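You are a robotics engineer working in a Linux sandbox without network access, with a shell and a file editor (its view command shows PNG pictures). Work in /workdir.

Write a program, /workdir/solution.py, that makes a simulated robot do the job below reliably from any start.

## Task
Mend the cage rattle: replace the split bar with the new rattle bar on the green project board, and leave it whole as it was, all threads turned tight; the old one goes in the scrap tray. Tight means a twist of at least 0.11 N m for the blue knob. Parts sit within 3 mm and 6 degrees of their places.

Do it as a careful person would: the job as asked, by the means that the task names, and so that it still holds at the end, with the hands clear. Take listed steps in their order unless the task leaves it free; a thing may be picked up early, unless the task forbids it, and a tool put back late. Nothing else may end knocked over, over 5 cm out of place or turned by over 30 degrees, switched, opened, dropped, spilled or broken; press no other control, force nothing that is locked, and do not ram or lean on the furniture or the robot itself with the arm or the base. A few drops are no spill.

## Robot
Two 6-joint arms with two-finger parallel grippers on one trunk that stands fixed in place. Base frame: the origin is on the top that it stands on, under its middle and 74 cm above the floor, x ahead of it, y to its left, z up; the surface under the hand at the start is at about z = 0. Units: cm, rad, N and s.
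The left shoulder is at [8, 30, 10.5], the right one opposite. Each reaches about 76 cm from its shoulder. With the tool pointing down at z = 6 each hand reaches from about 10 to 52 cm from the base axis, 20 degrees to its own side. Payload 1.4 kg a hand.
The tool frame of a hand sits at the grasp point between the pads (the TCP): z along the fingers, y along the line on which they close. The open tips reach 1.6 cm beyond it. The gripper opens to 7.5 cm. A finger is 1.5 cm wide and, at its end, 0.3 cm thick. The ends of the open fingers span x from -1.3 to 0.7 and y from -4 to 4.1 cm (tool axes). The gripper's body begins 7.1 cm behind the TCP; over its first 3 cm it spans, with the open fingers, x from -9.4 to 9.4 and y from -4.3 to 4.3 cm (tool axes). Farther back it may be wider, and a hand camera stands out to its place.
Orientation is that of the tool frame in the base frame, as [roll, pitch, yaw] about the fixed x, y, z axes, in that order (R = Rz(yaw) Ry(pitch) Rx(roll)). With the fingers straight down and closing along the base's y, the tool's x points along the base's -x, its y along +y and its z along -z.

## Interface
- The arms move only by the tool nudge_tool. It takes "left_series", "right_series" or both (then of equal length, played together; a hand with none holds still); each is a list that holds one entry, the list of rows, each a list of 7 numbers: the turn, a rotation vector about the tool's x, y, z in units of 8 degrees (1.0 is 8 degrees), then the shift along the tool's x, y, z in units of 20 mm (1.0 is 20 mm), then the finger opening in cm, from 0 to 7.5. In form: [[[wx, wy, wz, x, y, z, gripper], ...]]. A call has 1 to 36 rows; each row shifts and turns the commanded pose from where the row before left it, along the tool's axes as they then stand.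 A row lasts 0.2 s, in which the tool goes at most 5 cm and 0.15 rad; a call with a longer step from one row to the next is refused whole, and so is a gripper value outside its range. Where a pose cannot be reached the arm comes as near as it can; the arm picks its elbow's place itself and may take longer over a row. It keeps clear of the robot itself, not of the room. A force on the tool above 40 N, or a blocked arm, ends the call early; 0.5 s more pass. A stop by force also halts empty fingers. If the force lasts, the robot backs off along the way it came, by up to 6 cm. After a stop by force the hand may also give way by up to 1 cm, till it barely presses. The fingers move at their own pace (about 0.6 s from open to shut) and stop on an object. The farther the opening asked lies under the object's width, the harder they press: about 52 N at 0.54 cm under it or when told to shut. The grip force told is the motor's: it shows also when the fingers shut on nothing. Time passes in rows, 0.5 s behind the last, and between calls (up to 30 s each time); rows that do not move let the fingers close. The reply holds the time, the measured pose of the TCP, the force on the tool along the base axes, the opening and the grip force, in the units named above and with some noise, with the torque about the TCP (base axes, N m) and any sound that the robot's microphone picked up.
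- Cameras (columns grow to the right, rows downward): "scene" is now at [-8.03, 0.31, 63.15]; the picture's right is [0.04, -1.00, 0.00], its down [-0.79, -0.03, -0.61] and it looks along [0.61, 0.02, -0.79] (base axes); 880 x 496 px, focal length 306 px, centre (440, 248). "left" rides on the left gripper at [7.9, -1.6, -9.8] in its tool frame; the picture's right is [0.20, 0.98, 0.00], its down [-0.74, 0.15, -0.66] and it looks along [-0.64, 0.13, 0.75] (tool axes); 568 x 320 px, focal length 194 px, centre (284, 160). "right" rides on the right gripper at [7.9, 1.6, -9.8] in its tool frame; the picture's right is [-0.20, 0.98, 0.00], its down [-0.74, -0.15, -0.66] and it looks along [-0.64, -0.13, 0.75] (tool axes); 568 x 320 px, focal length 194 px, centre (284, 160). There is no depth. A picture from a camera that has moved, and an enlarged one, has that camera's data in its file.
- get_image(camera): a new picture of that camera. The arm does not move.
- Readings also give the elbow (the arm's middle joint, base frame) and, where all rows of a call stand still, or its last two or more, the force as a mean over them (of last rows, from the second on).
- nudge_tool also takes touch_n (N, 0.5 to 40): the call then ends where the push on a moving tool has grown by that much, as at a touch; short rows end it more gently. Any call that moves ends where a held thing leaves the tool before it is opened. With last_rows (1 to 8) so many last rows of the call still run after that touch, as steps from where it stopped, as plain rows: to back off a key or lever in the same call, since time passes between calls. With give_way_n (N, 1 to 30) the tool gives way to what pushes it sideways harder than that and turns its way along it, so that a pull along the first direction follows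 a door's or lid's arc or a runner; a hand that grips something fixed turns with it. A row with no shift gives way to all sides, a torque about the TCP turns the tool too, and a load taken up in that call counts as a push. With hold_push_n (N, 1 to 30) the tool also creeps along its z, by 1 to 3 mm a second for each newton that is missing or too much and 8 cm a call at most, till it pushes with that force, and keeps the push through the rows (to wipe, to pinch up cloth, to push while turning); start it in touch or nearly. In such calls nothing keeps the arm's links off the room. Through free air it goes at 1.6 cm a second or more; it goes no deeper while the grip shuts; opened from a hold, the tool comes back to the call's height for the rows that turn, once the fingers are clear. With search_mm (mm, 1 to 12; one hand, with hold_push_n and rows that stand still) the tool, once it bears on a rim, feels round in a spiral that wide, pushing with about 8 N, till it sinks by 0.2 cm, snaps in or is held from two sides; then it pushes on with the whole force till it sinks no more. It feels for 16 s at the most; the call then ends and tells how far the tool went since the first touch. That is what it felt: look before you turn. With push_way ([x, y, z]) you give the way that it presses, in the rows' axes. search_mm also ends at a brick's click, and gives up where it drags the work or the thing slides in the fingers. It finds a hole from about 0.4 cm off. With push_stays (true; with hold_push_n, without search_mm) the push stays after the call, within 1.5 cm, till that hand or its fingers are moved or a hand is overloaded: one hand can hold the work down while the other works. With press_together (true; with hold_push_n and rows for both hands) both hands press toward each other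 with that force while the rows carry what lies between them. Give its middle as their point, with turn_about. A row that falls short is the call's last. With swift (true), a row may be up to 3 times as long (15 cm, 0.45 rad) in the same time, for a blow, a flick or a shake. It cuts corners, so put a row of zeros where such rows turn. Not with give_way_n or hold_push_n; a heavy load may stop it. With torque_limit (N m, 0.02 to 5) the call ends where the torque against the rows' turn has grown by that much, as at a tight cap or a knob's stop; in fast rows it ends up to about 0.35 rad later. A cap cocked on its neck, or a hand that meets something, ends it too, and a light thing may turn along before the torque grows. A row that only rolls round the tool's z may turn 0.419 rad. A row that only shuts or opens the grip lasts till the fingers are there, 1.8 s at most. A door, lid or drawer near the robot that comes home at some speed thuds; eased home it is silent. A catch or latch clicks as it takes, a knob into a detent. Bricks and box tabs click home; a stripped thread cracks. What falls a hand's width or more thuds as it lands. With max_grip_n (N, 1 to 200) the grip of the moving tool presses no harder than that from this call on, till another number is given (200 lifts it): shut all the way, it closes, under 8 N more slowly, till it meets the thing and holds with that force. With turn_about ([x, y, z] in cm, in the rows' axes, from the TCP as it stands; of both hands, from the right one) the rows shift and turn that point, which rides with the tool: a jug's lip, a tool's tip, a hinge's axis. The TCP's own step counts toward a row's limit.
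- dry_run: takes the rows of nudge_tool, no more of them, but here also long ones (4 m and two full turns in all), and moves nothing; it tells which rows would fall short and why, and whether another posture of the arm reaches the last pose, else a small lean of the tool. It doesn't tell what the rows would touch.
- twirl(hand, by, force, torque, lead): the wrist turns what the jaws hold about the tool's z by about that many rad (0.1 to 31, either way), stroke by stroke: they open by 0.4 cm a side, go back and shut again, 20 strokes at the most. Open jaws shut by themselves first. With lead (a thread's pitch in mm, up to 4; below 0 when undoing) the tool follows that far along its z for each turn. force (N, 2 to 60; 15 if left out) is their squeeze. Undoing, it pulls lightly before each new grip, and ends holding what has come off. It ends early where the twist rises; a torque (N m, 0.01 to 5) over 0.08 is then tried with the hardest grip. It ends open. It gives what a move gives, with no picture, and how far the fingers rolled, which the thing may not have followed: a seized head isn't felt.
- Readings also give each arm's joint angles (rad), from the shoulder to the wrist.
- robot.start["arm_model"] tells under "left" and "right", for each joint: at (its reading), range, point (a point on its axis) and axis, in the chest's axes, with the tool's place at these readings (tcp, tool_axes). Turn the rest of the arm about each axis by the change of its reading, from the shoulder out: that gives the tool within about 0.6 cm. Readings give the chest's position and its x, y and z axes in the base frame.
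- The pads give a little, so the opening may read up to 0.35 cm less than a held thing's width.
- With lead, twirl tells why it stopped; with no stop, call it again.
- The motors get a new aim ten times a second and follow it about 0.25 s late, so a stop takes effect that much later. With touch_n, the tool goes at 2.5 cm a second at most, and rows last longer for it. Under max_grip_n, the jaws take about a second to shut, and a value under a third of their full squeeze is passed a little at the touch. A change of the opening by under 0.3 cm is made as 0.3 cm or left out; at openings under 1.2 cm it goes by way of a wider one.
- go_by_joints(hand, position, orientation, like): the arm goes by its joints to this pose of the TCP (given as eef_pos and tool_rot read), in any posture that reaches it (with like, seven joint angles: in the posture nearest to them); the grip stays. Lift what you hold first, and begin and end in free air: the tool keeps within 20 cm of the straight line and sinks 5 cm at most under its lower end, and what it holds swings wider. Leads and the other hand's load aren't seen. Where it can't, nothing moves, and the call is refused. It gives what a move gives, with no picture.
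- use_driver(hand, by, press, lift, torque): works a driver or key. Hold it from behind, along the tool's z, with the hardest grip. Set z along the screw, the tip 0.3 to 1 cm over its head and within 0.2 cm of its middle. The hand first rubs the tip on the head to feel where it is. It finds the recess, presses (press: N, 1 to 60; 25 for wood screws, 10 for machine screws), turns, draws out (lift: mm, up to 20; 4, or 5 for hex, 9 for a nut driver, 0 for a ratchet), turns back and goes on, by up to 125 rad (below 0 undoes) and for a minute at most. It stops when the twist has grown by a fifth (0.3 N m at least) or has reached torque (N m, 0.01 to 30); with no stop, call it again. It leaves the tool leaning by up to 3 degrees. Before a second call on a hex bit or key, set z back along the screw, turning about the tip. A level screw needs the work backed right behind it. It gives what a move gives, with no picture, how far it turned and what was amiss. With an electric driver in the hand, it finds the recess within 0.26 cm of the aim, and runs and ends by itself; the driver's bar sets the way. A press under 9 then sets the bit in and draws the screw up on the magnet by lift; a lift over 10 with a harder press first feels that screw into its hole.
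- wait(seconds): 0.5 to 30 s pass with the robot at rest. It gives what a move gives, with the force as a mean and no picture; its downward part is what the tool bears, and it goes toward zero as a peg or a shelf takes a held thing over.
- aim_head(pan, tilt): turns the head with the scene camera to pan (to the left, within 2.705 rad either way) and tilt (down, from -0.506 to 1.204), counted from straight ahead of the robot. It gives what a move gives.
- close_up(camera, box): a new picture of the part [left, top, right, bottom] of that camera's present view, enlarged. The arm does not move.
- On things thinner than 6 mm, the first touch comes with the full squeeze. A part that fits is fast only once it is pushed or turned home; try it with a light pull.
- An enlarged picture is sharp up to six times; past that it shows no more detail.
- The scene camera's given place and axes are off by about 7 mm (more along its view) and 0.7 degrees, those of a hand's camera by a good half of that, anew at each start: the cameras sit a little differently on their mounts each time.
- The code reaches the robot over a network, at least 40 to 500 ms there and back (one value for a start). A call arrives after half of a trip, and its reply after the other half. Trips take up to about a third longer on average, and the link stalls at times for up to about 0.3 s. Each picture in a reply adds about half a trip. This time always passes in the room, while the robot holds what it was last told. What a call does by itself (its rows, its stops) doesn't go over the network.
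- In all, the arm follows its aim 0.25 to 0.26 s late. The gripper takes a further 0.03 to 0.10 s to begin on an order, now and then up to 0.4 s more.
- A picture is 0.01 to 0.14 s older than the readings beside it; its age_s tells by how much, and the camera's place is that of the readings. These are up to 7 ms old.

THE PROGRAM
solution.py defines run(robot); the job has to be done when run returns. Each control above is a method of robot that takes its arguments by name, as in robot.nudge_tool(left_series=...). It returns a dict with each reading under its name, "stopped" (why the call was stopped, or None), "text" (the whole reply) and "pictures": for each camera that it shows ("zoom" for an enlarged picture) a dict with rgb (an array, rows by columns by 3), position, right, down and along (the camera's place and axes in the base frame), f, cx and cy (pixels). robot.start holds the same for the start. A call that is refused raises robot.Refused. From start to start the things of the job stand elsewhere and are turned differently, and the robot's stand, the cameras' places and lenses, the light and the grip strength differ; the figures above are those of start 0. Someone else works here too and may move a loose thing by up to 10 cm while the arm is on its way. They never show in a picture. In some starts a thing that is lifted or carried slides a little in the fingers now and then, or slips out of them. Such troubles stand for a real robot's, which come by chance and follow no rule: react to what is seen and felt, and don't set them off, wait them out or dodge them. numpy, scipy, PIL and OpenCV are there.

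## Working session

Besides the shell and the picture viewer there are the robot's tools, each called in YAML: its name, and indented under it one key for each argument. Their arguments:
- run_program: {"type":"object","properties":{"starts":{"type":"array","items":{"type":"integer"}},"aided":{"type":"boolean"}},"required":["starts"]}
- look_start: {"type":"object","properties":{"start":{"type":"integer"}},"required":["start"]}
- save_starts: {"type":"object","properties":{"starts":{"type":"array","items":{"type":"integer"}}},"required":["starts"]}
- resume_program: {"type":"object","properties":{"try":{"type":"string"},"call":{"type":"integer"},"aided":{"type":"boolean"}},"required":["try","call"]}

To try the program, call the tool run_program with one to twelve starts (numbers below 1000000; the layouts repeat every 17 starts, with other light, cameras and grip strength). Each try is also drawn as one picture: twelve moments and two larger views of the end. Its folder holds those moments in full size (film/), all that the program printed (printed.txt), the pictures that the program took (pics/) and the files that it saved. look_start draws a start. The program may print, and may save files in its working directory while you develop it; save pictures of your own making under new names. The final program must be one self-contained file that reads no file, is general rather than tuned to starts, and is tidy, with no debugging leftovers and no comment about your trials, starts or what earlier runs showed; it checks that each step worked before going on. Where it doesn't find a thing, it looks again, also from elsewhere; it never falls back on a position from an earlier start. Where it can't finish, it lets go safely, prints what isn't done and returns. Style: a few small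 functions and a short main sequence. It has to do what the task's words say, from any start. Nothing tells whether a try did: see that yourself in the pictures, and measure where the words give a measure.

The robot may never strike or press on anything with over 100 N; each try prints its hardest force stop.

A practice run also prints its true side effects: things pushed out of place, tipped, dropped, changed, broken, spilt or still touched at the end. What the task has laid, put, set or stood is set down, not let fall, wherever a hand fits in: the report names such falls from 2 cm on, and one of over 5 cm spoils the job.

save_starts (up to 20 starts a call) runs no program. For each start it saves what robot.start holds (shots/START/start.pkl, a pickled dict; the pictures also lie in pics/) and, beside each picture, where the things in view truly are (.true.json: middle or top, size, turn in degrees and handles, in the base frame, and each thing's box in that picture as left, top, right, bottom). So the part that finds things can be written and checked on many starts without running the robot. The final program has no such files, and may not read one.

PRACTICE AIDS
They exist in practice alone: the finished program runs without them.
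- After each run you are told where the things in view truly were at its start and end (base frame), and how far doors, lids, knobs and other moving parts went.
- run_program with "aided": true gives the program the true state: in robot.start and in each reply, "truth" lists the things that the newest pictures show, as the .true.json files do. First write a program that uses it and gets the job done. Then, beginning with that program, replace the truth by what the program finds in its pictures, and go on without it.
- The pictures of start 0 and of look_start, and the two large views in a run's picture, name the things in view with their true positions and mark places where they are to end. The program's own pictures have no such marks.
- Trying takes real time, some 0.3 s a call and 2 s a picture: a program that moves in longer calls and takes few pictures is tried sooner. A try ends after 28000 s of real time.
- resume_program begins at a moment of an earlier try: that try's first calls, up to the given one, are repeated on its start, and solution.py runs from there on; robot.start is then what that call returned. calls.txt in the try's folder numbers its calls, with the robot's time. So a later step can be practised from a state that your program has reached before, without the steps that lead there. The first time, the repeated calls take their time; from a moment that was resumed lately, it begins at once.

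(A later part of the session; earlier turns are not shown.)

```bash
cd /workdir; ls; ls dev; wc -l dev/*.py; cat dev/build.sh dev/show.sh; cat dev/core.py
```

```text
__pycache__
dev
pics
runs
shots
solution.py
start0
bench.py
build.sh
core.py
dbg.py
e1.py
e10.py
e11.py
e12.py
e13.py
e14.py
e15.py
e16.py
e17.py
e18.py
e19.py
e2.py
e20.py
e3.py
e4.py
e5.py
e6.py
e7.py
e8.py
e9.py
ex.py
grid0.py
job.py
kin.py
lib0.py
mont.py
off.py
see.py
show.sh
t1.py
t10.py
t11.py
t12.py
t13.py
t14.py
t15.py
t16.py
t17.py
t18.py
t2.py
t3.py
t4.py
t5.py
t6.py
t7.py
t8.py
t9.py
   184 dev/bench.py
   465 dev/core.py
    51 dev/dbg.py
    15 dev/e1.py
    43 dev/e10.py
    23 dev/e11.py
    17 dev/e12.py
    18 dev/e13.py
    21 dev/e14.py
    36 dev/e15.py
    27 dev/e16.py
    17 dev/e17.py
    10 dev/e18.py
    15 dev/e19.py
    18 dev/e2.py
    23 dev/e20.py
    13 dev/e3.py
    33 dev/e4.py
    10 dev/e5.py
    13 dev/e6.py
    28 dev/e7.py
    23 dev/e8.py
    20 dev/e9.py
    21 dev/ex.py
    63 dev/grid0.py
   381 dev/job.py
    31 dev/kin.py
    59 dev/lib0.py
     8 dev/mont.py
    36 dev/off.py
   165 dev/see.py
    13 dev/t1.py
    19 dev/t10.py
     6 dev/t11.py
    20 dev/t12.py
    18 dev/t13.py
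    44 dev/t14.py
    16 dev/t15.py
    23 dev/t16.py
    14 dev/t17.py
    16 dev/t18.py
    46 dev/t2.py
    19 dev/t3.py
    20 dev/t4.py
    12 dev/t5.py
    16 dev/t6.py
    13 dev/t7.py
     8 dev/t8.py
    11 dev/t9.py
  2221 total
#!/bin/bash
# build.sh "files" [checkpoint]
cd /workdir/dev; cat $1 > ../solution.py
if [ -n "$2" ]; then echo "RESUME='$(base64 -w0 ../runs/$2)'" >> ../solution.py; fi
python3 -m py_compile ../solution.py
#!/bin/bash
# show.sh run-folder [pattern] [width]
grep -E "${2:-^(find|choose|GAP|TRUTH|CHECK|DULL|HOME|  load|TROUBLE|TIGHT)}" /workdir/runs/$1/log.txt | sed -E 's/  */ /g; s/np.float64//g; s/array//g; s/(red|yellow) ring [^;]*; //g' | cut -c1-${3:-330}
import copy
import itertools

import cv2
import numpy as np
from scipy.ndimage import gaussian_filter1d, map_coordinates
from scipy.optimize import least_squares
from scipy.spatial.transform import Rotation

UP = np.array([0.0, 0.0, 1.0])

# Sizes of the things in cm; heights count from the table.
BOARD_Z = 0.8
BOARD_HALF = np.array([13.0, 22.0])
GRID_STEP, GRID_COUNT = np.array([4.915, 4.957]), np.array([2, 4])
PLAY = np.array([0.002, 0.003, 0.0, 0.003, 0.011, 0.011, 0.011])
STIFFNESS = np.array([300.0, 300.0, 300.0, 300.0, 11.0, 11.0, 11.0])
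FINGERTIP = np.array([0.65, 3.985, 1.56])


class Trouble(Exception):
    """A step did not work."""


# ---------------------------------------------------------------- geometry

def turn(vector):
    return Rotation.from_rotvec(vector).as_matrix()


def turn_of(matrix):
    return Rotation.from_matrix(matrix).as_rotvec()


def heading(angle):
    return np.array([np.cos(angle), np.sin(angle), 0.0])


def bearing(vector):
    return float(np.arctan2(vector[1], vector[0]))


def wrap(angle, period=2 * np.pi):
    return (angle + period / 2) % period - period / 2


def unit(vector):
    return vector / np.linalg.norm(vector, axis=-1, keepdims=True)


def at(point, z):
    return np.array([point[0], point[1], z], float)


def flat(vector):
    return float(np.hypot(vector[0], vector[1]))


def pointing_down(yaw, lean=0.0):
    """Tool axes: closing line level, camera looking along yaw, fingers leaning that way."""
    return turn(yaw * UP) @ turn([0, -lean, 0]) @ np.diag([-1.0, 1.0, -1.0])


class View:
    """A picture and the pose of the camera that took it."""

    def __init__(self, picture):
        self.rgb, self.f, self.tones = picture["rgb"], picture["f"], {}
        self.middle = np.array([picture["cx"], picture["cy"]], float)
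        self.eye = np.array(picture["position"], float)
        u, _, v = np.linalg.svd(np.array([picture["right"], picture["down"], picture["along"]]).T)
        self.axes = u @ v

    def posed(self, eye, axes):
        other = copy.copy(self)
        other.eye, other.axes = eye, axes
        return other

    def moved(self, change, pivot):
        rotation = turn(change[3:])
        return self.posed(pivot + rotation @ (self.eye - pivot) + change[:3], rotation @ self.axes)

    def pixels(self, points):
        local = (np.asarray(points, float) - self.eye) @ self.axes
        return self.middle + self.f * local[..., :2] / np.maximum(local[..., 2:], 1e-3)

    def scale(self, point):
        """Pixels to the cm at that point."""
        return self.f / max((point - self.eye) @ self.axes[:, 2], 5.0)

    def rays(self, pixels):
        xy = (np.asarray(pixels, float) - self.middle) / self.f
        return xy @ self.axes[:, :2].T + self.axes[:, 2]

    def ground(self, pixels, z):
        rays = self.rays(pixels)
        return self.eye + rays * ((z - self.eye[2]) / np.minimum(rays[..., 2:], -1e-3))

    def box(self, point, half_width):
        height, width = self.rgb.shape[:2]
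        half = np.array([1.0, height / width]) * min(half_width, width / 2)
        centre = np.clip(self.pixels(point), half, [width, height] - half)
        return [int(round(x)) for x in (*(centre - half), *(centre + half))]


# ---------------------------------------------------------------- the board's grid

def greenness(rgb):
    """How much greener than red each spot is; zero where it is not green at all."""
    red, green, blue = np.moveaxis(cv2.medianBlur(rgb, 7).astype(np.float32) + 2, -1, 0)
    return np.log(green / red) * (green > 1.06 * np.maximum(red, blue)) * (green > 24)


def board_points(view):
    """Points of the table's plane that show the board's deep green rather than the table's pale one."""
    green = greenness(view.rgb)[::3, ::3]
    points = view.ground(np.moveaxis(np.indices(green.shape)[::-1], 0, -1) * 3.0 + 0.5, BOARD_Z)
    green = np.uint8(400 * np.minimum(green, 0.6)) * (np.linalg.norm(points, axis=-1) < 75)
    level = cv2.threshold(np.r_[green[green > 0], np.uint8(40)], 0, 1, cv2.THRESH_OTSU)[0]
    deep = cv2.morphologyEx(np.uint8(green > level), cv2.MORPH_OPEN, np.ones((2, 2), np.uint8))
    _, labels = cv2.connectedComponents(deep)
    return points[labels == np.argmax(np.bincount(labels.ravel(), minlength=2)[1:]) + 1]


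def grid_marks(view):
    """Points on the thin pale lines of the board, with the lines' normals."""
    background = cv2.medianBlur(view.rgb, 9)
    inside = cv2.erode(np.uint8(greenness(background) > 0.25), np.ones((7, 7), np.uint8)) > 0
    grey = cv2.GaussianBlur(view.rgb.mean(2).astype(np.float32), (0, 0), 1.0)
    gx, gy = cv2.Sobel(grey, -1, 1, 0) / 8, cv2.Sobel(grey, -1, 0, 1) / 8
    xx, xy, yy = (cv2.Sobel(grey, -1, i, 2 - i) / 4 for i in (2, 1, 0))
    bend = (xx + yy) / 2 - np.hypot((xx - yy) / 2, xy)
    angle = 0.5 * np.arctan2(2 * xy, xx - yy) + np.pi / 2
    normal = np.dstack([np.cos(angle), np.sin(angle)])
    offset = -(gx * normal[..., 0] + gy * normal[..., 1]) / np.minimum(bend, -1e-3)
    found = inside & (bend < -1.3) & (np.abs(offset) < 0.55) & (grey > background.mean(2) + 3)
    marks = np.argwhere(found)[:, ::-1] + 0.5 + offset[found, None] * normal[found]
    steep = view.rays(marks)[:, 2] < -0.2
    return marks[steep], normal[found][steep]


class Board:
    """The project board. Its printed grid ties all cameras to one frame."""

    def __init__(self, centre, yaw):
        self.centre, self.axes = at(centre, BOARD_Z), turn(yaw * UP)

    @classmethod
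    def seen_in(cls, view):
        """The board as its outline shows it, or None if no whole board is in the picture."""
        points = board_points(view)[:, :2].astype(np.float32)
        if len(points) < 100:
            return None
        centre, size, degrees = cv2.minAreaRect(points)
        if np.abs(np.sort(size) - 2 * BOARD_HALF).max() > 3:
            return None
        return cls(centre, wrap(np.radians(degrees + 90 * (size[0] > size[1])), np.pi))

    def local(self, points):
        return ((points - self.centre) @ self.axes)[..., :2]

    def world(self, xy):
        return self.centre + np.asarray(xy, float) @ self.axes[:, :2].T

    def holds(self, points, margin=0.0):
        return (np.abs(self.local(points)) < BOARD_HALF - margin).all(-1)

    def misses(self, view, marks, normals):
        """How many pixels each mark lies off the nearest grid line of its direction."""
        here, along, across = (self.local(view.ground(marks + step, BOARD_Z))
                               for step in (0, normals[:, ::-1] * [1, -1], normals))
        row, axis = np.arange(len(marks)), np.argmin(np.abs(along - here), axis=1)
        value = here[row, axis]
        line = np.clip(np.round(value / GRID_STEP[axis]), -GRID_COUNT[axis], GRID_COUNT[axis]) * GRID_STEP[axis]
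        miss = (value - line) / np.maximum(np.abs(across - here)[row, axis], 1e-3)
        return np.where(np.abs(here[row, 1 - axis]) > BOARD_HALF[1 - axis] - 0.4, 30.0, miss)

    def register(self, view, pivot, wide=False):
        """The view with its camera moved so that the grid fits, or None."""
        marks, normals = grid_marks(view)
        if len(marks) < 200:
            return None
        scale = np.array([1, 1, 1, 0.05, 0.05, 0.05])
        few = slice(None, None, max(1, len(marks) // 400))
        green = view.pixels(board_points(view))

        def settle(shift):
            change = prior = np.r_[shift, 0, 0, 0.0]
            for width in (8.0, 3.0, 1.0):
                change = least_squares(
                    lambda x: np.r_[self.misses(view.moved(x, pivot), marks[few], normals[few]), (x - prior) / scale],
                    change, loss="cauchy", f_scale=width, x_scale=scale, max_nfev=10).x
            return change

        def merit(change):
            moved = view.moved(change, pivot)
            spill = np.sum(~self.holds(moved.ground(green, BOARD_Z), -0.7)) / max(len(green), 1)
            return np.mean(np.abs(self.misses(moved, marks, normals)) < 1) - min(3 * spill, 0.3 + spill / 10)

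        steps = (-1.7, 0.0, 1.7) if wide else (0.0,)
        change = max((settle([x, y, 0]) for x in steps for y in steps), key=merit)
        cells = [change + np.r_[self.axes[:, :2] @ (GRID_STEP * [x, y]), 0, 0, 0] for x in (-1, 0, 1) for y in (-1, 0, 1)]
        change = max(cells, key=lambda x: merit(x) - 0.01 * np.linalg.norm(x[:3]))
        change = least_squares(lambda x: self.misses(view.moved(x, pivot), marks, normals),
                               change, loss="cauchy", f_scale=0.4, x_scale=scale).x
        LOG('  register', change[:3], np.degrees(change[3:]), len(marks), round(merit(change), 2))
        if merit(change) > 0.55 and np.linalg.norm(change[3:]) < 0.25:
            return view.moved(change, pivot)
        return None if wide else self.register(view, pivot, wide=True)


# ---------------------------------------------------------------- the arms

def fingertip_pixel(view, guess):
    """The end of the dark finger that comes up from the bottom of the picture near guess."""
    height, width = view.rgb.shape[:2]
    left, top = np.maximum(guess - [80, 90], 0).astype(int)
    right, bottom = np.minimum(guess + [80, 90], [width, height]).astype(int)
    light = cv2.GaussianBlur(view.rgb.max(2).astype(np.float32), (0, 0), 0.7)[top:bottom, left:right]
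    dark = light < 0.5 * (np.percentile(light, 3) + np.percentile(light, 70))
    _, labels = cv2.connectedComponents(dark.astype(np.uint8))
    rows, columns = np.nonzero(labels == np.argmax(np.bincount(labels[-1], minlength=2)[1:]) + 1)
    if len(rows) < 200 or not 4 < rows.min() < len(light) - 8:
        return None
    column = columns[rows < rows.min() + 5].mean()
    profile = light[rows.min() - 4:rows.min() + 6, int(round(column))]
    row = rows.min() - 4 + np.sum((profile - profile[-1]) / max(profile[0] - profile[-1], 1.0))
    return np.array([left + column + 0.5, top + row])


class Arm:
    """One arm. Poses are true ones: the readings, set right by what its camera last saw of the grid."""

    def __init__(self, robot, hand):
        self.robot, self.hand, self.reply = robot, hand, robot.start
        self.model = robot.start["arm_model"][hand]
        self.chest = np.array(robot.start["chest position"])
        self.base = at(self.chest + self.model["point"][0], 0.0)
        self.opening = 7.5
        self.shift, self.twist, self.mount = np.zeros(3), np.eye(3), np.zeros(3)
        self.lag, self.located, self.grip = np.zeros(7), False, None

    def reading(self, name):
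        return np.array(self.reply[f"{self.hand}_{name}"], float)

    @property
    def read_axes(self):
        return Rotation.from_euler("xyz", self.reading("tool_rot")).as_matrix()

    @property
    def tcp(self):
        return self.reading("eef_pos") + self.shift

    @property
    def axes(self):
        return self.twist @ self.read_axes

    @property
    def width(self):
        return float(self.reading("grip_width"))

    @property
    def load(self):
        """The thing in the hand, where it is now."""
        return self.grip.posed(self.tcp + self.axes @ self.grip.place, self.axes @ self.grip.axes)

    def hold(self, thing):
        self.grip = thing.posed((thing.place - self.tcp) @ self.axes, self.axes.T @ thing.axes)

    def facing(self, point):
        return bearing(point - self.base)

    def forward(self, angles):
        """Tool position, axes and Jacobian at these joint angles."""
        rotation, offset, joints = np.eye(3), self.chest.copy(), []
        for angle, zero, point, axis in zip(angles, *(self.model[key] for key in ("at", "point", "axis"))):
            joints.append((rotation @ point + offset, rotation @ axis))
            step = cv2.Rodrigues(np.array(axis) * (angle - zero))[0]
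            rotation, offset = rotation @ step, offset + rotation @ (point - step @ point)
        tcp = rotation @ self.model["tcp"] + offset
        points, axes = np.array(joints).transpose(1, 0, 2)
        return tcp, rotation @ np.array(self.model["tool_axes"]).T, np.hstack([np.cross(axes, tcp - points), axes]).T

    def solve(self, tcp, axes, angles=None):
        """Joint angles for a pose, whatever their ranges; None if the arm is too short."""
        tcp, axes = tcp - self.shift, self.twist.T @ axes
        if angles is None:
            angles, aim = np.array(self.model["at"]), self.facing(tcp)
            angles[0] += aim * self.model["axis"][0][2]
            angles[6] += wrap(bearing(axes[:, 1]) - np.pi / 2 - aim) * np.sign(self.model["axis"][6][2])
        for _ in range(30):
            here, facing, jacobian = self.forward(angles)
            error = np.r_[tcp - here, 20 * turn_of(axes @ facing.T)]
            if np.abs(error).max() < 0.003:
                return angles
            step = np.linalg.pinv(jacobian) @ (error / [1, 1, 1, 20, 20, 20])
            angles = angles + step * min(1.0, 0.4 / np.abs(step).max())
        return None

    def slack(self, tcp, axes):
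        """How far (rad) the nearest joint stays from its end in this pose; below zero if out of reach."""
        angles = self.solve(tcp, axes)
        if angles is None:
            return -1.0
        low, high = np.array(self.model["range"]).T
        return float(np.minimum(angles - low, high - angles)[high > low].min())

    def eased(self, tcp, axes):
        """The pose, leaning outward as far as it takes to spare the wrist."""
        hinge = np.cross(heading(self.facing(tcp)), UP)
        leaning = (turn(lean * hinge) @ axes for lean in np.arange(0, 0.9, 0.08))
        return tcp, next((other for other in leaning if self.slack(tcp, other) > 0.06), axes)

    @property
    def angles(self):
        return self.solve(self.tcp, self.axes, self.reading("joint angles"))

    def aim(self, aims, step=2.5, swing=0.13, rest=0, **options):
        """Leads the motors' aim through these joint angles, the first of which is the present aim."""
        rows = []
        for first, second in zip(aims, aims[1:]):
            (p, a), (q, b) = self.forward(first)[:2], self.forward(second)[:2]
            way, spin = a.T @ (q - p), turn_of(a.T @ b)
            count = int(np.ceil(max(1, np.linalg.norm(way) / step, np.linalg.norm(spin) / swing)))
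            rows += [[*(spin / count / np.radians(8)), *(turn(-spin * k / count) @ way / count / 2), self.opening]
                     for k in range(count)]
        stopped = self.play(rows + [[0] * 6 + [self.opening]] * rest, **options)
        self.lag = np.zeros(7) if stopped else aims[-1] - self.angles
        return stopped

    def follow(self, poses, step=2.5, swing=0.12, **options):
        """Moves through poses, aiming each joint ahead by its play; tells why it stopped early, if it did."""
        here, facing, path = self.tcp, self.axes, [self.angles]
        for tcp, axes in poses:
            way, spin = tcp - here, turn_of(facing.T @ axes)
            count = int(np.ceil(max(1, np.linalg.norm(way) / step, np.linalg.norm(spin) / swing)))
            for share in np.arange(1, count + 1) / count:
                path.append(self.solve(here + share * way, facing @ turn(share * spin), path[-1]))
                if path[-1] is None:
                    raise Trouble(f"the {self.hand} arm cannot reach that far")
            here, facing = tcp, axes
        aims, lag, anchor = [path[0] + self.lag], np.clip(self.lag, -PLAY, PLAY), path[0]
        for angles in path[1:]:
            moving = np.abs(angles - anchor) > 0.002
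            lag, anchor = np.where(moving, PLAY * np.sign(angles - anchor), lag), np.where(moving, angles, anchor)
            aims += [path[0] + lag, angles + lag] if len(aims) == 1 else [angles + lag]
        stopped = self.aim(aims, step + 0.8, swing + 0.025, **options)
        LOG('      lag', 1000 * self.lag, 'miss', self.tcp - here)
        self.lag = np.clip(self.lag, -PLAY - 0.002, PLAY + 0.002)
        return stopped

    def step(self, way, **options):
        """Shifts the motors' aim by a short way."""
        now = self.angles + self.lag
        change = np.linalg.pinv(self.forward(now)[2]) @ np.r_[way, 0, 0, 0]
        stopped = self.aim([now, now + change], step=0.4, rest=1, **options)
        self.lag = np.clip(self.lag, -PLAY - 0.002, PLAY + 0.002)
        if stopped:
            raise Trouble(f"the {self.hand} arm was stopped ({stopped})")

    def nudge(self, point, goal, within=0.08, tries=4):
        """Brings a point that rides with the tool to a goal close by, correcting what friction leaves over."""
        local = (point - self.tcp) @ self.axes
        for _ in range(tries):
            miss = goal - self.tcp - self.axes @ local
            LOG('      nudge', miss)
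            if np.linalg.norm(miss * [1, 1, 0.5]) < within:
                break
            self.step(0.8 * miss)

    def slide(self, goal, stride=0.3, force=7.0):
        """Takes the load straight up or down to goal in short steps; False if something holds it back."""
        before = self.reading("contact_force")[2]
        for _ in range(40):
            miss = goal - self.load.place
            LOG('      slide', miss)
            if abs(miss[2]) < 0.1:
                return True
            self.step(np.r_[0.7 * miss[:2], np.clip(miss[2], -stride, stride)])
            if (before - self.reading("contact_force")[2]) * np.sign(miss[2]) > force:
                break
        return False

    def press(self, force, offset=0.0):
        """Bears with this force (N, base axes) on what the tool touches, offset cm beyond its TCP."""
        for _ in range(6):
            missing = force + self.reading("contact_force")
            if missing @ unit(force) < 2:
                return True
            missing *= min(1.0, 10 / np.linalg.norm(missing))
            torques = self.forward(self.angles)[2].T @ np.r_[missing, np.cross(offset * self.axes[:, 2], missing)] / 100
            now = self.angles + self.lag
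            if self.aim([now, now + torques / STIFFNESS], swing=0.05, rest=3):
                break
        return False

    def play(self, rows, **options):
        for first in range(0, len(rows), 36):
            series = [[[float(x) for x in row] for row in rows[first:first + 36]]]
            self.reply = self.robot.nudge_tool(**{f"{self.hand}_series": series}, **options)
            TRACE(self, options)
            if self.reply["stopped"]:
                return self.reply["stopped"]
            if "out of reach" in self.reply["text"]:
                return "out of reach"
        return None

    def move(self, tcp, axes=None, step=2.5, **options):
        return self.follow([(tcp, self.axes if axes is None else axes)], step, **options)

    def settle(self, tcp, axes, within=0.06, tries=4):
        """Goes to a pose in free air and corrects what friction leaves over."""
        for _ in range(tries):
            if np.linalg.norm(tcp - self.tcp) < within and np.linalg.norm(turn_of(axes @ self.axes.T)) < within / 6:
                break
            if self.move(tcp, axes):
                raise Trouble(f"the {self.hand} arm met something on its way")

    def fingers(self, opening, **options):
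        self.opening = opening
        self.play([[0] * 6 + [opening]], **options)

    def as_read(self, picture):
        """The view of a hand picture with the camera's place on the gripper and the arm's error put right."""
        view = View(picture)
        eye = self.tcp + self.twist @ (view.eye - self.reading("eef_pos")) + self.axes @ self.mount
        return view.posed(eye, self.twist @ view.axes)

    def picture(self):
        return self.as_read(self.robot.get_image(camera=self.hand)["pictures"][self.hand])

    def close_up(self, view, point, half_width):
        box = view.box(point, half_width)
        return self.as_read(self.robot.close_up(camera=self.hand, box=box)["pictures"]["zoom"])

    def find_fingers(self):
        """Measures from the open fingertips where the camera truly sits on the gripper."""
        tips = self.tcp + (FINGERTIP * [[1, -1, 1], [1, 1, 1]]) @ self.axes.T
        view = self.close_up(self.picture(), tips.mean(0), 100)
        seen = [fingertip_pixel(view, guess) for guess in view.pixels(tips)]
        if any(pixel is None for pixel in seen):
            return False
        fit = least_squares(lambda x: (view.pixels(tips - self.axes @ x) - seen).ravel(), np.zeros(3))
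        LOG('mount', self.hand, fit.x, fit.fun)
        if np.abs(fit.fun).max() > 4 or np.linalg.norm(fit.x) > 3:
            return False
        self.mount = self.mount + fit.x
        return True

    def locate(self, board):
        """Takes a picture and learns from the grid in it where the hand truly is."""
        view = self.picture()
        true = board.register(view, self.tcp, wide=not self.located)
        if true is None:
            return None
        correction = true.axes @ view.axes.T
        self.shift = self.shift + true.eye + correction @ (self.tcp - view.eye) - self.tcp
        self.twist, self.located = correction @ self.twist, True
        return true

    def go(self, poses, **options):
        """Moves through poses in free air."""
        stopped = self.follow(poses, **{"rest": 1, **options})
        if stopped:
            raise Trouble(f"the {self.hand} arm was stopped on its way ({stopped})")
```

```bash
cd /workdir; cat dev/see.py; cat dev/bench.py
```

```text
# ---------------------------------------------------------------- finding things by their outlines

def tone(view, colour):
    """A picture that is brighter on this colour than on what lies around it, whatever the light."""
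    if colour not in view.tones:
        red, green, blue = np.moveaxis(cv2.GaussianBlur(view.rgb.astype(np.float32), (0, 0), 0.8), -1, 0) + 6
        warm = (red - green) / (red + green) + (red - blue) / (red + blue)
        view.tones.update(wood=np.minimum(warm, 0.6) * 1.2, orange=np.maximum(warm, 0.2) * 2.5,
                          blue=(2 * blue - red - green) / (blue + (red + green) / 2) * 1.2,
                          white=np.log(np.minimum(red, blue)) * 0.8)
    return view.tones[colour]


def sample(image, pixels):
    return map_coordinates(image, np.moveaxis(pixels[..., ::-1] - 0.5, -1, 0), order=1, cval=np.nan)


def lathe(profile, offset=(0, 0, 0)):
    """The corner points of a turned part, from its (radius, height) pairs."""
    return np.array([radius * heading(angle) + z * UP + offset
                     for radius, z in profile for angle in np.arange(40) * np.pi / 20])


class Thing:
    """A rigid thing made of convex parts, each a colour and corner points. Parts without colour only hide others."""

    def __init__(self, name, parts, place=(0, 0, 0), axes=np.eye(3)):
        self.name, self.parts = name, parts
        self.place, self.axes = np.array(place, float), axes

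    def posed(self, place, axes=None):
        return Thing(self.name, self.parts, place, self.axes if axes is None else axes)

    def point(self, local):
        return self.place + np.asarray(local, float) @ self.axes.T

    @property
    def corners(self):
        return self.point(np.vstack([corners for _, corners in self.parts]))

    @property
    def cylinders(self):
        """Upright cylinders round the parts: x, y, radius, bottom and top."""
        parts = [self.point(corners) for _, corners in self.parts]
        return [[*part.mean(0)[:2], np.linalg.norm((part - part.mean(0))[:, :2], axis=1).max(),
                 part[:, 2].min(), part[:, 2].max()] for part in parts]

    @property
    def tilt(self):
        return float(np.arccos(np.clip(self.axes[2, 2], -1, 1)))

    def outline(self, view, others=(), spacing=0.2):
        """For each coloured part: points on its outline that nothing hides, with their normals in the picture."""
        hulls = []
        for thing in (self, *others):
            for colour, corners in thing.parts:
                points = thing.point(corners)
                pixels = view.pixels(points)
                loop = cv2.convexHull(pixels.astype(np.float32), returnPoints=False)[:, 0]
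                edges = np.roll(pixels[loop], -1, 0) - pixels[loop]
                hulls.append((colour, points[np.r_[loop, loop[0]]], pixels[loop], unit(edges[:, ::-1] * [1, -1]),
                              points[:, 2].min(), points[:, 2].max()))
        for own in hulls[:len(self.parts)]:
            colour, loop, _, normals, bottom, _ = own
            if colour is None:
                continue
            length = np.r_[0, np.cumsum(np.linalg.norm(np.diff(loop, axis=0), axis=1))]
            marks = np.arange(0.01, length[-1], spacing)
            points = np.array([np.interp(marks, length, loop[:, k]) for k in range(3)]).T
            pixels, free = view.pixels(points), np.ones(len(points), bool)
            for other in hulls:
                behind = other[5] < bottom + 1.2 and other[4] < bottom and other[0] != colour
                if other is not own and not behind:
                    outside = ((pixels[:, None] - other[2]) * other[3]).sum(-1).max(1)
                    free &= outside > 0.15 * view.scale(self.place)
            yield colour, points[free], normals[np.searchsorted(length, marks) - 1][free]


def edges_near(view, thing, others, reach):
    """Where the picture shows the thing's outline within reach (cm): points, normals, pixels and strengths."""
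    found, scale = [np.zeros((0, 8))], view.scale(thing.place)
    stride = max(0.5, 0.02 * scale)
    steps = np.arange(-round(reach * scale / stride) - 3, round(reach * scale / stride) + 4) * stride
    for colour, points, normals in thing.outline(view, others):
        pixels = view.pixels(points)
        line = pixels[:, None] + steps[:, None] * normals[:, None]
        profile = sample(tone(view, colour), line)
        inside = np.isfinite(profile).all(1)
        fall = gaussian_filter1d(-profile[inside], 2.0, axis=1, order=1, mode="nearest") * 8
        best = np.argmax(fall * np.exp(-0.5 * (steps / steps[-1]) ** 2), axis=1)
        colours = np.dstack([sample(view.rgb[..., k].astype(np.float32), line[inside]) for k in range(3)])
        slope = np.gradient(colours, axis=1) * (np.abs(np.arange(len(steps)) - best[:, None]) <= 4)[..., None]
        weights = np.maximum(np.einsum("nsk,nk->ns", slope, slope.sum(1)), 0.1) ** 2
        seen = pixels[inside] + (weights @ steps / weights.sum(1))[:, None] * normals[inside]
        strength = np.clip(fall[np.arange(len(best)), best] * 2.5 - 0.25, 0, 1)
        found.append(np.c_[points[inside], normals[inside], seen, strength])
    return np.split(np.vstack(found), [3, 5, 7], axis=1)


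def fit(thing, views, freedom, others=(), reach=0.6):
    """The thing moved so that its outline fits the views, and the share of the outline that is seen there.

    freedom tells how far it may be expected to be off: along x, y, z (cm) and about these axes (rad).
    """
    start, change, freedom = thing, np.zeros(6), np.array(freedom, float)

    def moved(x):
        return start.posed(start.place + x[:3] * freedom[:3], turn(x[3:] * freedom[3:]) @ start.axes)

    def misses(x):
        now = moved(x)
        return np.concatenate([((view.pixels(now.point(local)) - seen) * normals).sum(1) / view.scale(start.place)
                               for view, local, normals, seen in matches])

    for width in np.geomspace(reach, 0.15, 5):
        edges = [edges_near(view, thing, others, width) for view in views]
        matches = [(view, (points - thing.place) @ thing.axes, normals, seen)
                   for view, (points, normals, seen, _) in zip(views, edges)]
        strength = np.concatenate([edge[3][:, 0] for edge in edges])
        for _ in range(3):
            miss = misses(change)
            weight = strength / (1 + (miss / (0.3 * width)) ** 2) / 0.15 ** 2
            slope = np.array([misses(change + 0.001 * step) - miss for step in np.eye(6)]) * 1000
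            change = change - np.linalg.solve(slope * weight @ slope.T + np.eye(6), slope * weight @ miss + change)
        thing = moved(change)
    share = np.sum((np.abs(misses(change)) < 0.1) * strength) / max(len(strength), 20)
    return thing, float(share)


def search(thing, view, places, yaws=(0.0,)):
    """The thing at the one of these places and turns where the view shows its outline best."""
    best, gap = (-np.inf, thing), 0.22 * view.scale(places.mean(0))
    for yaw in yaws:
        model = thing.posed(places.mean(0), turn(yaw * UP) @ thing.axes)
        scores = []
        for colour, points, normals in model.outline(view, spacing=0.6):
            pixels = view.pixels(points - model.place + places[:, None])
            inner, outer = (sample(tone(view, colour), pixels + side * gap * normals) for side in (-1, 1))
            scores.append(np.clip(np.nan_to_num(inner - outer), -0.6, 0.6))
        score = np.hstack(scores).mean(1)
        if score.max() > best[0]:
            best = score.max(), model.posed(places[np.argmax(score)])
    return best[1]


def patch(centre, half, step=0.25):
    """Places on a level grid round centre."""
    xs, ys = (np.arange(-h, h + 0.01, step) for h in np.broadcast_to(half, 2))
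    return centre + np.array([[x, y, 0.0] for x in xs for y in ys])


FOOT_TOP, TOP_SEAT, KNOB_SEAT, POST_END, BAR_LENGTH, TRAY_FLOOR = 1.4, 6.5, 9.2, 9.9, 7.2, 1.2
SOCKETS = np.array([2.7 * heading(k * 2 * np.pi / 5) + 0.4 * UP for k in range(5)])
DISC = lathe([(3.62, 0), (3.7, 0.08), (3.7, 1.32), (3.62, 1.4)])
BAR = Thing("bar", [("orange", lathe([(0.42, 0), (0.5, 0.08), (0.5, 7.12), (0.42, BAR_LENGTH)]))])
SEATED_BAR, SPARE_BAR = (Thing("bar", [("orange", lathe([(0.5, sunk), (0.5, 7.12), (0.42, BAR_LENGTH)]))])
                         for sunk in (1.0, 1.6))
FOOT = Thing("rattle", [("wood", DISC), (None, lathe([(1.1, FOOT_TOP), (1.1, 4.4)])),
                        (None, lathe([(0.3, 4.4), (0.3, POST_END)]))])
TOP = Thing("top", [("wood", DISC), (None, lathe([(1.6, 1.4), (1.6, 2.7)]))])
KNOB = Thing("knob", [("blue", lathe([(1.28, 0), (1.43, 0.6), (1.4, 1.5), (1.15, 1.95), (0.55, 2.17)]))])
TRAY = Thing("tray", [("white", np.vstack([lathe([(0.45, 0), (0.7, 2.2)], [x, y, 0])
                                            for x in (-5.3, 5.3) for y in (-4.8, 4.8)]))])


# ---------------------------------------------------------------- the bench: what stands where, and ways round it

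ON_BOARD = (1, 1, 0, 0, 0, 0.15)


def hand_points(opening):
    """Points on the gripper's skin, in tool axes."""
    rim = np.array([(0.65, -7), (0.65, 1.6), (-0.5, 1.6), (-2, 0), (-4, -2), (-6.5, -3.9), (-9.4, -5.2)])
    rim = np.vstack([np.linspace(a, b, int(np.linalg.norm(b - a) / 0.5) + 2) for a, b in zip(rim, rim[1:])])
    thick = np.interp(rim[:, 1], [-4.3, -1, 1.6], [2.0, 0.7, 0.3])
    plates = [np.c_[rim[:, 0], side * (opening / 2 + share * thick), rim[:, 1]] for side in (-1, 1) for share in (0, 1)]
    body = [(x, y, z) for x in np.linspace(-9.4, 10, 11) for y in np.linspace(-4.3, 4.3, 5) for z in (-7.1, -11)]
    return np.vstack([*plates, body])


def clearance(points, cylinders):
    x, y, radius, bottom, top = np.array(cylinders).T[..., None]
    beside = np.hypot(points[:, 0] - x, points[:, 1] - y) - radius
    return float(np.maximum(beside, np.maximum(points[:, 2] - top, bottom - points[:, 2])).min())


def pinching(point, depth, yaw, lean):
    """The pose that has this point between the pads, depth cm beyond the TCP."""
    axes = pointing_down(yaw, lean)
    return point - depth * axes[:, 2], axes


class Bench:
    """The robot and all it knows of the things before it."""

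    def __init__(self, robot):
        self.robot, self.left, self.right = robot, Arm(robot, "left"), Arm(robot, "right")
        self.board = self.head = None
        self.foot, self.loose = FOOT, {}
        self.mounted = {k: SEATED_BAR.posed(socket) for k, socket in enumerate(SOCKETS)}
        self.mounted.update(top=TOP.posed(TOP_SEAT * UP), knob=KNOB.posed(KNOB_SEAT * UP))

    def rattle(self, *without):
        """The foot and what is mounted on it, as one thing."""
        parts = [(colour, thing.point(corners)) for key, thing in self.mounted.items() if key not in without
                 for colour, corners in thing.parts]
        return Thing("rattle", self.foot.parts + parts, self.foot.place, self.foot.axes)

    def thing(self, key):
        if key == "rattle":
            return self.rattle()
        if key in self.loose:
            return self.loose[key]
        return self.mounted[key].posed(self.foot.point(self.mounted[key].place), self.foot.axes @ self.mounted[key].axes)

    def note(self, key, thing):
        """Takes down where a thing was seen."""
        if key == "rattle":
            self.foot = self.foot.posed(thing.place, thing.axes)
        elif key in self.mounted:
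            self.mounted[key] = thing.posed((thing.place - self.foot.place) @ self.foot.axes, self.foot.axes.T @ thing.axes)
        else:
            self.loose[key] = thing

    def forget(self, key):
        """Gives a thing and strikes it off the list of what stands on the bench."""
        thing = self.thing(key)
        del (self.loose if key in self.loose else self.mounted)[key]
        return thing

    def others(self, key=None):
        return [thing for name, thing in self.loose.items() if name != key] + [self.rattle(key)] * (key != "rattle")

    def obstacles(self, arm, key=None):
        other = self.right if arm is self.left else self.left
        hand = other.tcp + hand_points(other.width)[::3] @ other.axes.T
        return ([cylinder for thing in self.others(key) for cylinder in thing.cylinders]
                + [[x, y, 1.0, z - 1, z + 1] for x, y, z in hand])

    def choose(self, arm, options, opening, key=None):
        """Of options, each a cost and poses, the poses that keep best clear of things and of the joints' ends."""
        skin, cylinders, best = hand_points(opening), self.obstacles(arm, key), (-np.inf, None)
        rooms = [min(clearance(tcp + skin @ axes.T, cylinders) for tcp, axes in poses) for _, poses in options]
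        merits = [min(room, 1.0, 0.2 * room + 0.6) - cost for room, (cost, _) in zip(rooms, options)]
        for index in np.argsort(merits)[::-1]:
            if merits[index] > best[0] and rooms[index] > 0.1:
                slack = min(arm.slack(*pose) for pose in options[index][1])
                merit = merits[index] - 6 * max(0.0, 0.14 - slack)
                if slack > 0.02 and merit > best[0]:
                    best = merit, options[index][1]
                    note = (round(rooms[index], 2), round(slack, 2), round(options[index][0], 2))
        if best[1] is None:
            raise Trouble(f"the {arm.hand} hand has no clear way to the {key or 'rattle'}")
        LOG('choose', arm.hand, key, note, [(p, round(np.degrees(bearing(a[:, 1])) - 90), round(np.arccos(-a[2, 2]), 2)) for p, a in best[1]])
        return best[1]

    def travel(self, arm, tcp, axes, margin=1.1):
        """Up, across and down to a pose, no higher than it takes to keep the hand and its load clear."""
        skin = hand_points(max(arm.opening, arm.width))
        skin = skin if arm.grip is None else np.vstack([skin, arm.grip.corners[::3]])
        cylinders, spin = self.obstacles(arm) + [[0, 0, 200, -9, 0]], turn_of(axes @ arm.axes.T)
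        sweep = np.vstack([at(arm.tcp + share * (tcp - arm.tcp), 0) + skin @ (turn(share * spin) @ arm.axes).T
                           for share in np.linspace(0, 1, 25)])
        heights = np.arange(min(tcp[2], arm.tcp[2]), 24, 0.7)
        height = next((z for z in heights if clearance(sweep + z * UP, cylinders) > margin), 24)
        ends = (arm.tcp, arm.axes), (tcp, axes)
        LOG('travel', arm.hand, arm.tcp, tcp, round(height, 1))
        arm.go([arm.eased(at(point, max(height, point[2])), facing) for point, facing in ends] + [(tcp, axes)])

    def rest(self, arm):
        """Takes the hand aside, out of the scene camera's view of the board."""
        side = np.sign(arm.base[1])
        self.travel(arm, arm.base + [27, side * 2, 15], pointing_down(0.3 * side, 0.1))

    def scene(self, point, half_width):
        """An enlarged picture of the scene camera that spans half_width cm to each side of the point."""
        box = self.head.box(point, half_width * self.head.scale(point))
        return View(self.robot.close_up(camera="scene", box=box)["pictures"]["zoom"]).posed(self.head.eye, self.head.axes)

    def find_board(self):
        for pan, tilt in ((0, 0.95), (0.4, 0.95), (-0.4, 0.95), (0, 0.7), (0, 1.2)):
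            self.robot.aim_head(pan=pan, tilt=tilt)
            self.head = View(self.robot.get_image(camera="scene")["pictures"]["scene"])
            board = Board.seen_in(self.head)
            true = board and board.register(self.scene(board.centre, 36), board.centre, wide=True)
            if true:
                error = at(self.head.ground(self.head.posed(true.eye, true.axes).pixels(board.centre), BOARD_Z) - board.centre, 0)
                self.board = Board(board.centre + error, bearing(board.axes[:, 0]))
                self.head = self.head.posed(true.eye + error, true.axes)
                return
        raise Trouble("the green board is not to be seen")

    def find(self, key, model=None):
        """Looks for a standing thing with the scene camera: where it was, then all over, then with the hands aside."""
        thing = self.thing(key) if model is None else model.posed(self.board.centre)
        yaws = {"rattle": np.arange(0, 6.28, 0.105), "tray": np.arange(0, 3.14, 0.15)}.get(key, [0.0])
        others = self.others(key) if self.foot is not FOOT else []
        for attempt in range(model is not None, 3):
            if attempt == 2:
                for arm in (self.left, self.right):
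                    self.rest(arm)
            if attempt:
                places = patch(self.board.centre, BOARD_HALF + 9, 0.6 if key == "tray" else 0.3)
                for other in others:
                    places = places[np.linalg.norm((places - other.place)[:, :2], axis=1) > other.cylinders[0][2] - 2]
                thing = search(thing, self.scene(self.board.centre, 38), places, yaws if key == "tray" else [0.0])
            view = self.scene(thing.corners.mean(0), 17)
            if attempt and key == "rattle":
                thing = search(thing, view, patch(thing.place, 0.25), yaws)
            thing, share = fit(thing, [view], ON_BOARD, others)
            LOG('find', key, attempt, thing.place, round(np.degrees(bearing(thing.axes[:, 0])), 1), round(share, 2))
            if share > 0.55:
                self.note(key, thing)
                return thing
        raise Trouble(f"the {key} is not to be seen")

    def look(self, *arms):
        """What these hands' cameras see, tied to the board's grid; enlarged where the rattle is far from a watching hand."""
        views = []
        for arm in arms:
            view, middle = arm.locate(self.board), self.foot.place + 5 * UP
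            if view is not None and arm is not arms[0] and view.scale(middle) < 11:
                view = arm.close_up(view, middle, 13 * view.scale(middle))
            views += [view] * (view is not None)
        return views

    def refresh(self, key, views, freedom=ON_BOARD, least=0.35):
        """Fits a thing to the views near where it was; False if they do not show it there."""
        loads = [arm.load for arm in (self.left, self.right) if arm.grip is not None]
        before = self.thing(key)
        thing, share = fit(before, views, freedom, self.others(key) + loads) if views else (None, 0.0)
        if views: LOG('  refresh', key, thing.place, 'd', thing.place - before.place, 'yaw %.1f tilt %.1f share %.2f' % (np.degrees(bearing(thing.axes[:, 0])), np.degrees(thing.tilt), share))
        if share > least:
            self.note(key, thing)
        return share > least

    def approach(self, arm, key, plan):
        """Goes to the first pose that plan picks and sees that the thing is still there; gives the poses anew."""
        whole = "rattle" if key in self.mounted else key
        for _ in range(4):
            place, poses = self.thing(whole).place, plan()
            self.travel(arm, *poses[0])
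            if self.refresh(whole, self.look(arm)) and flat(self.thing(whole).place - place) < 1:
                return [(tcp + self.thing(whole).place - place, axes) for tcp, axes in poses]
            self.rest(arm)
            self.find(whole)
        raise Trouble(f"the {arm.hand} hand does not see the {whole}")
```

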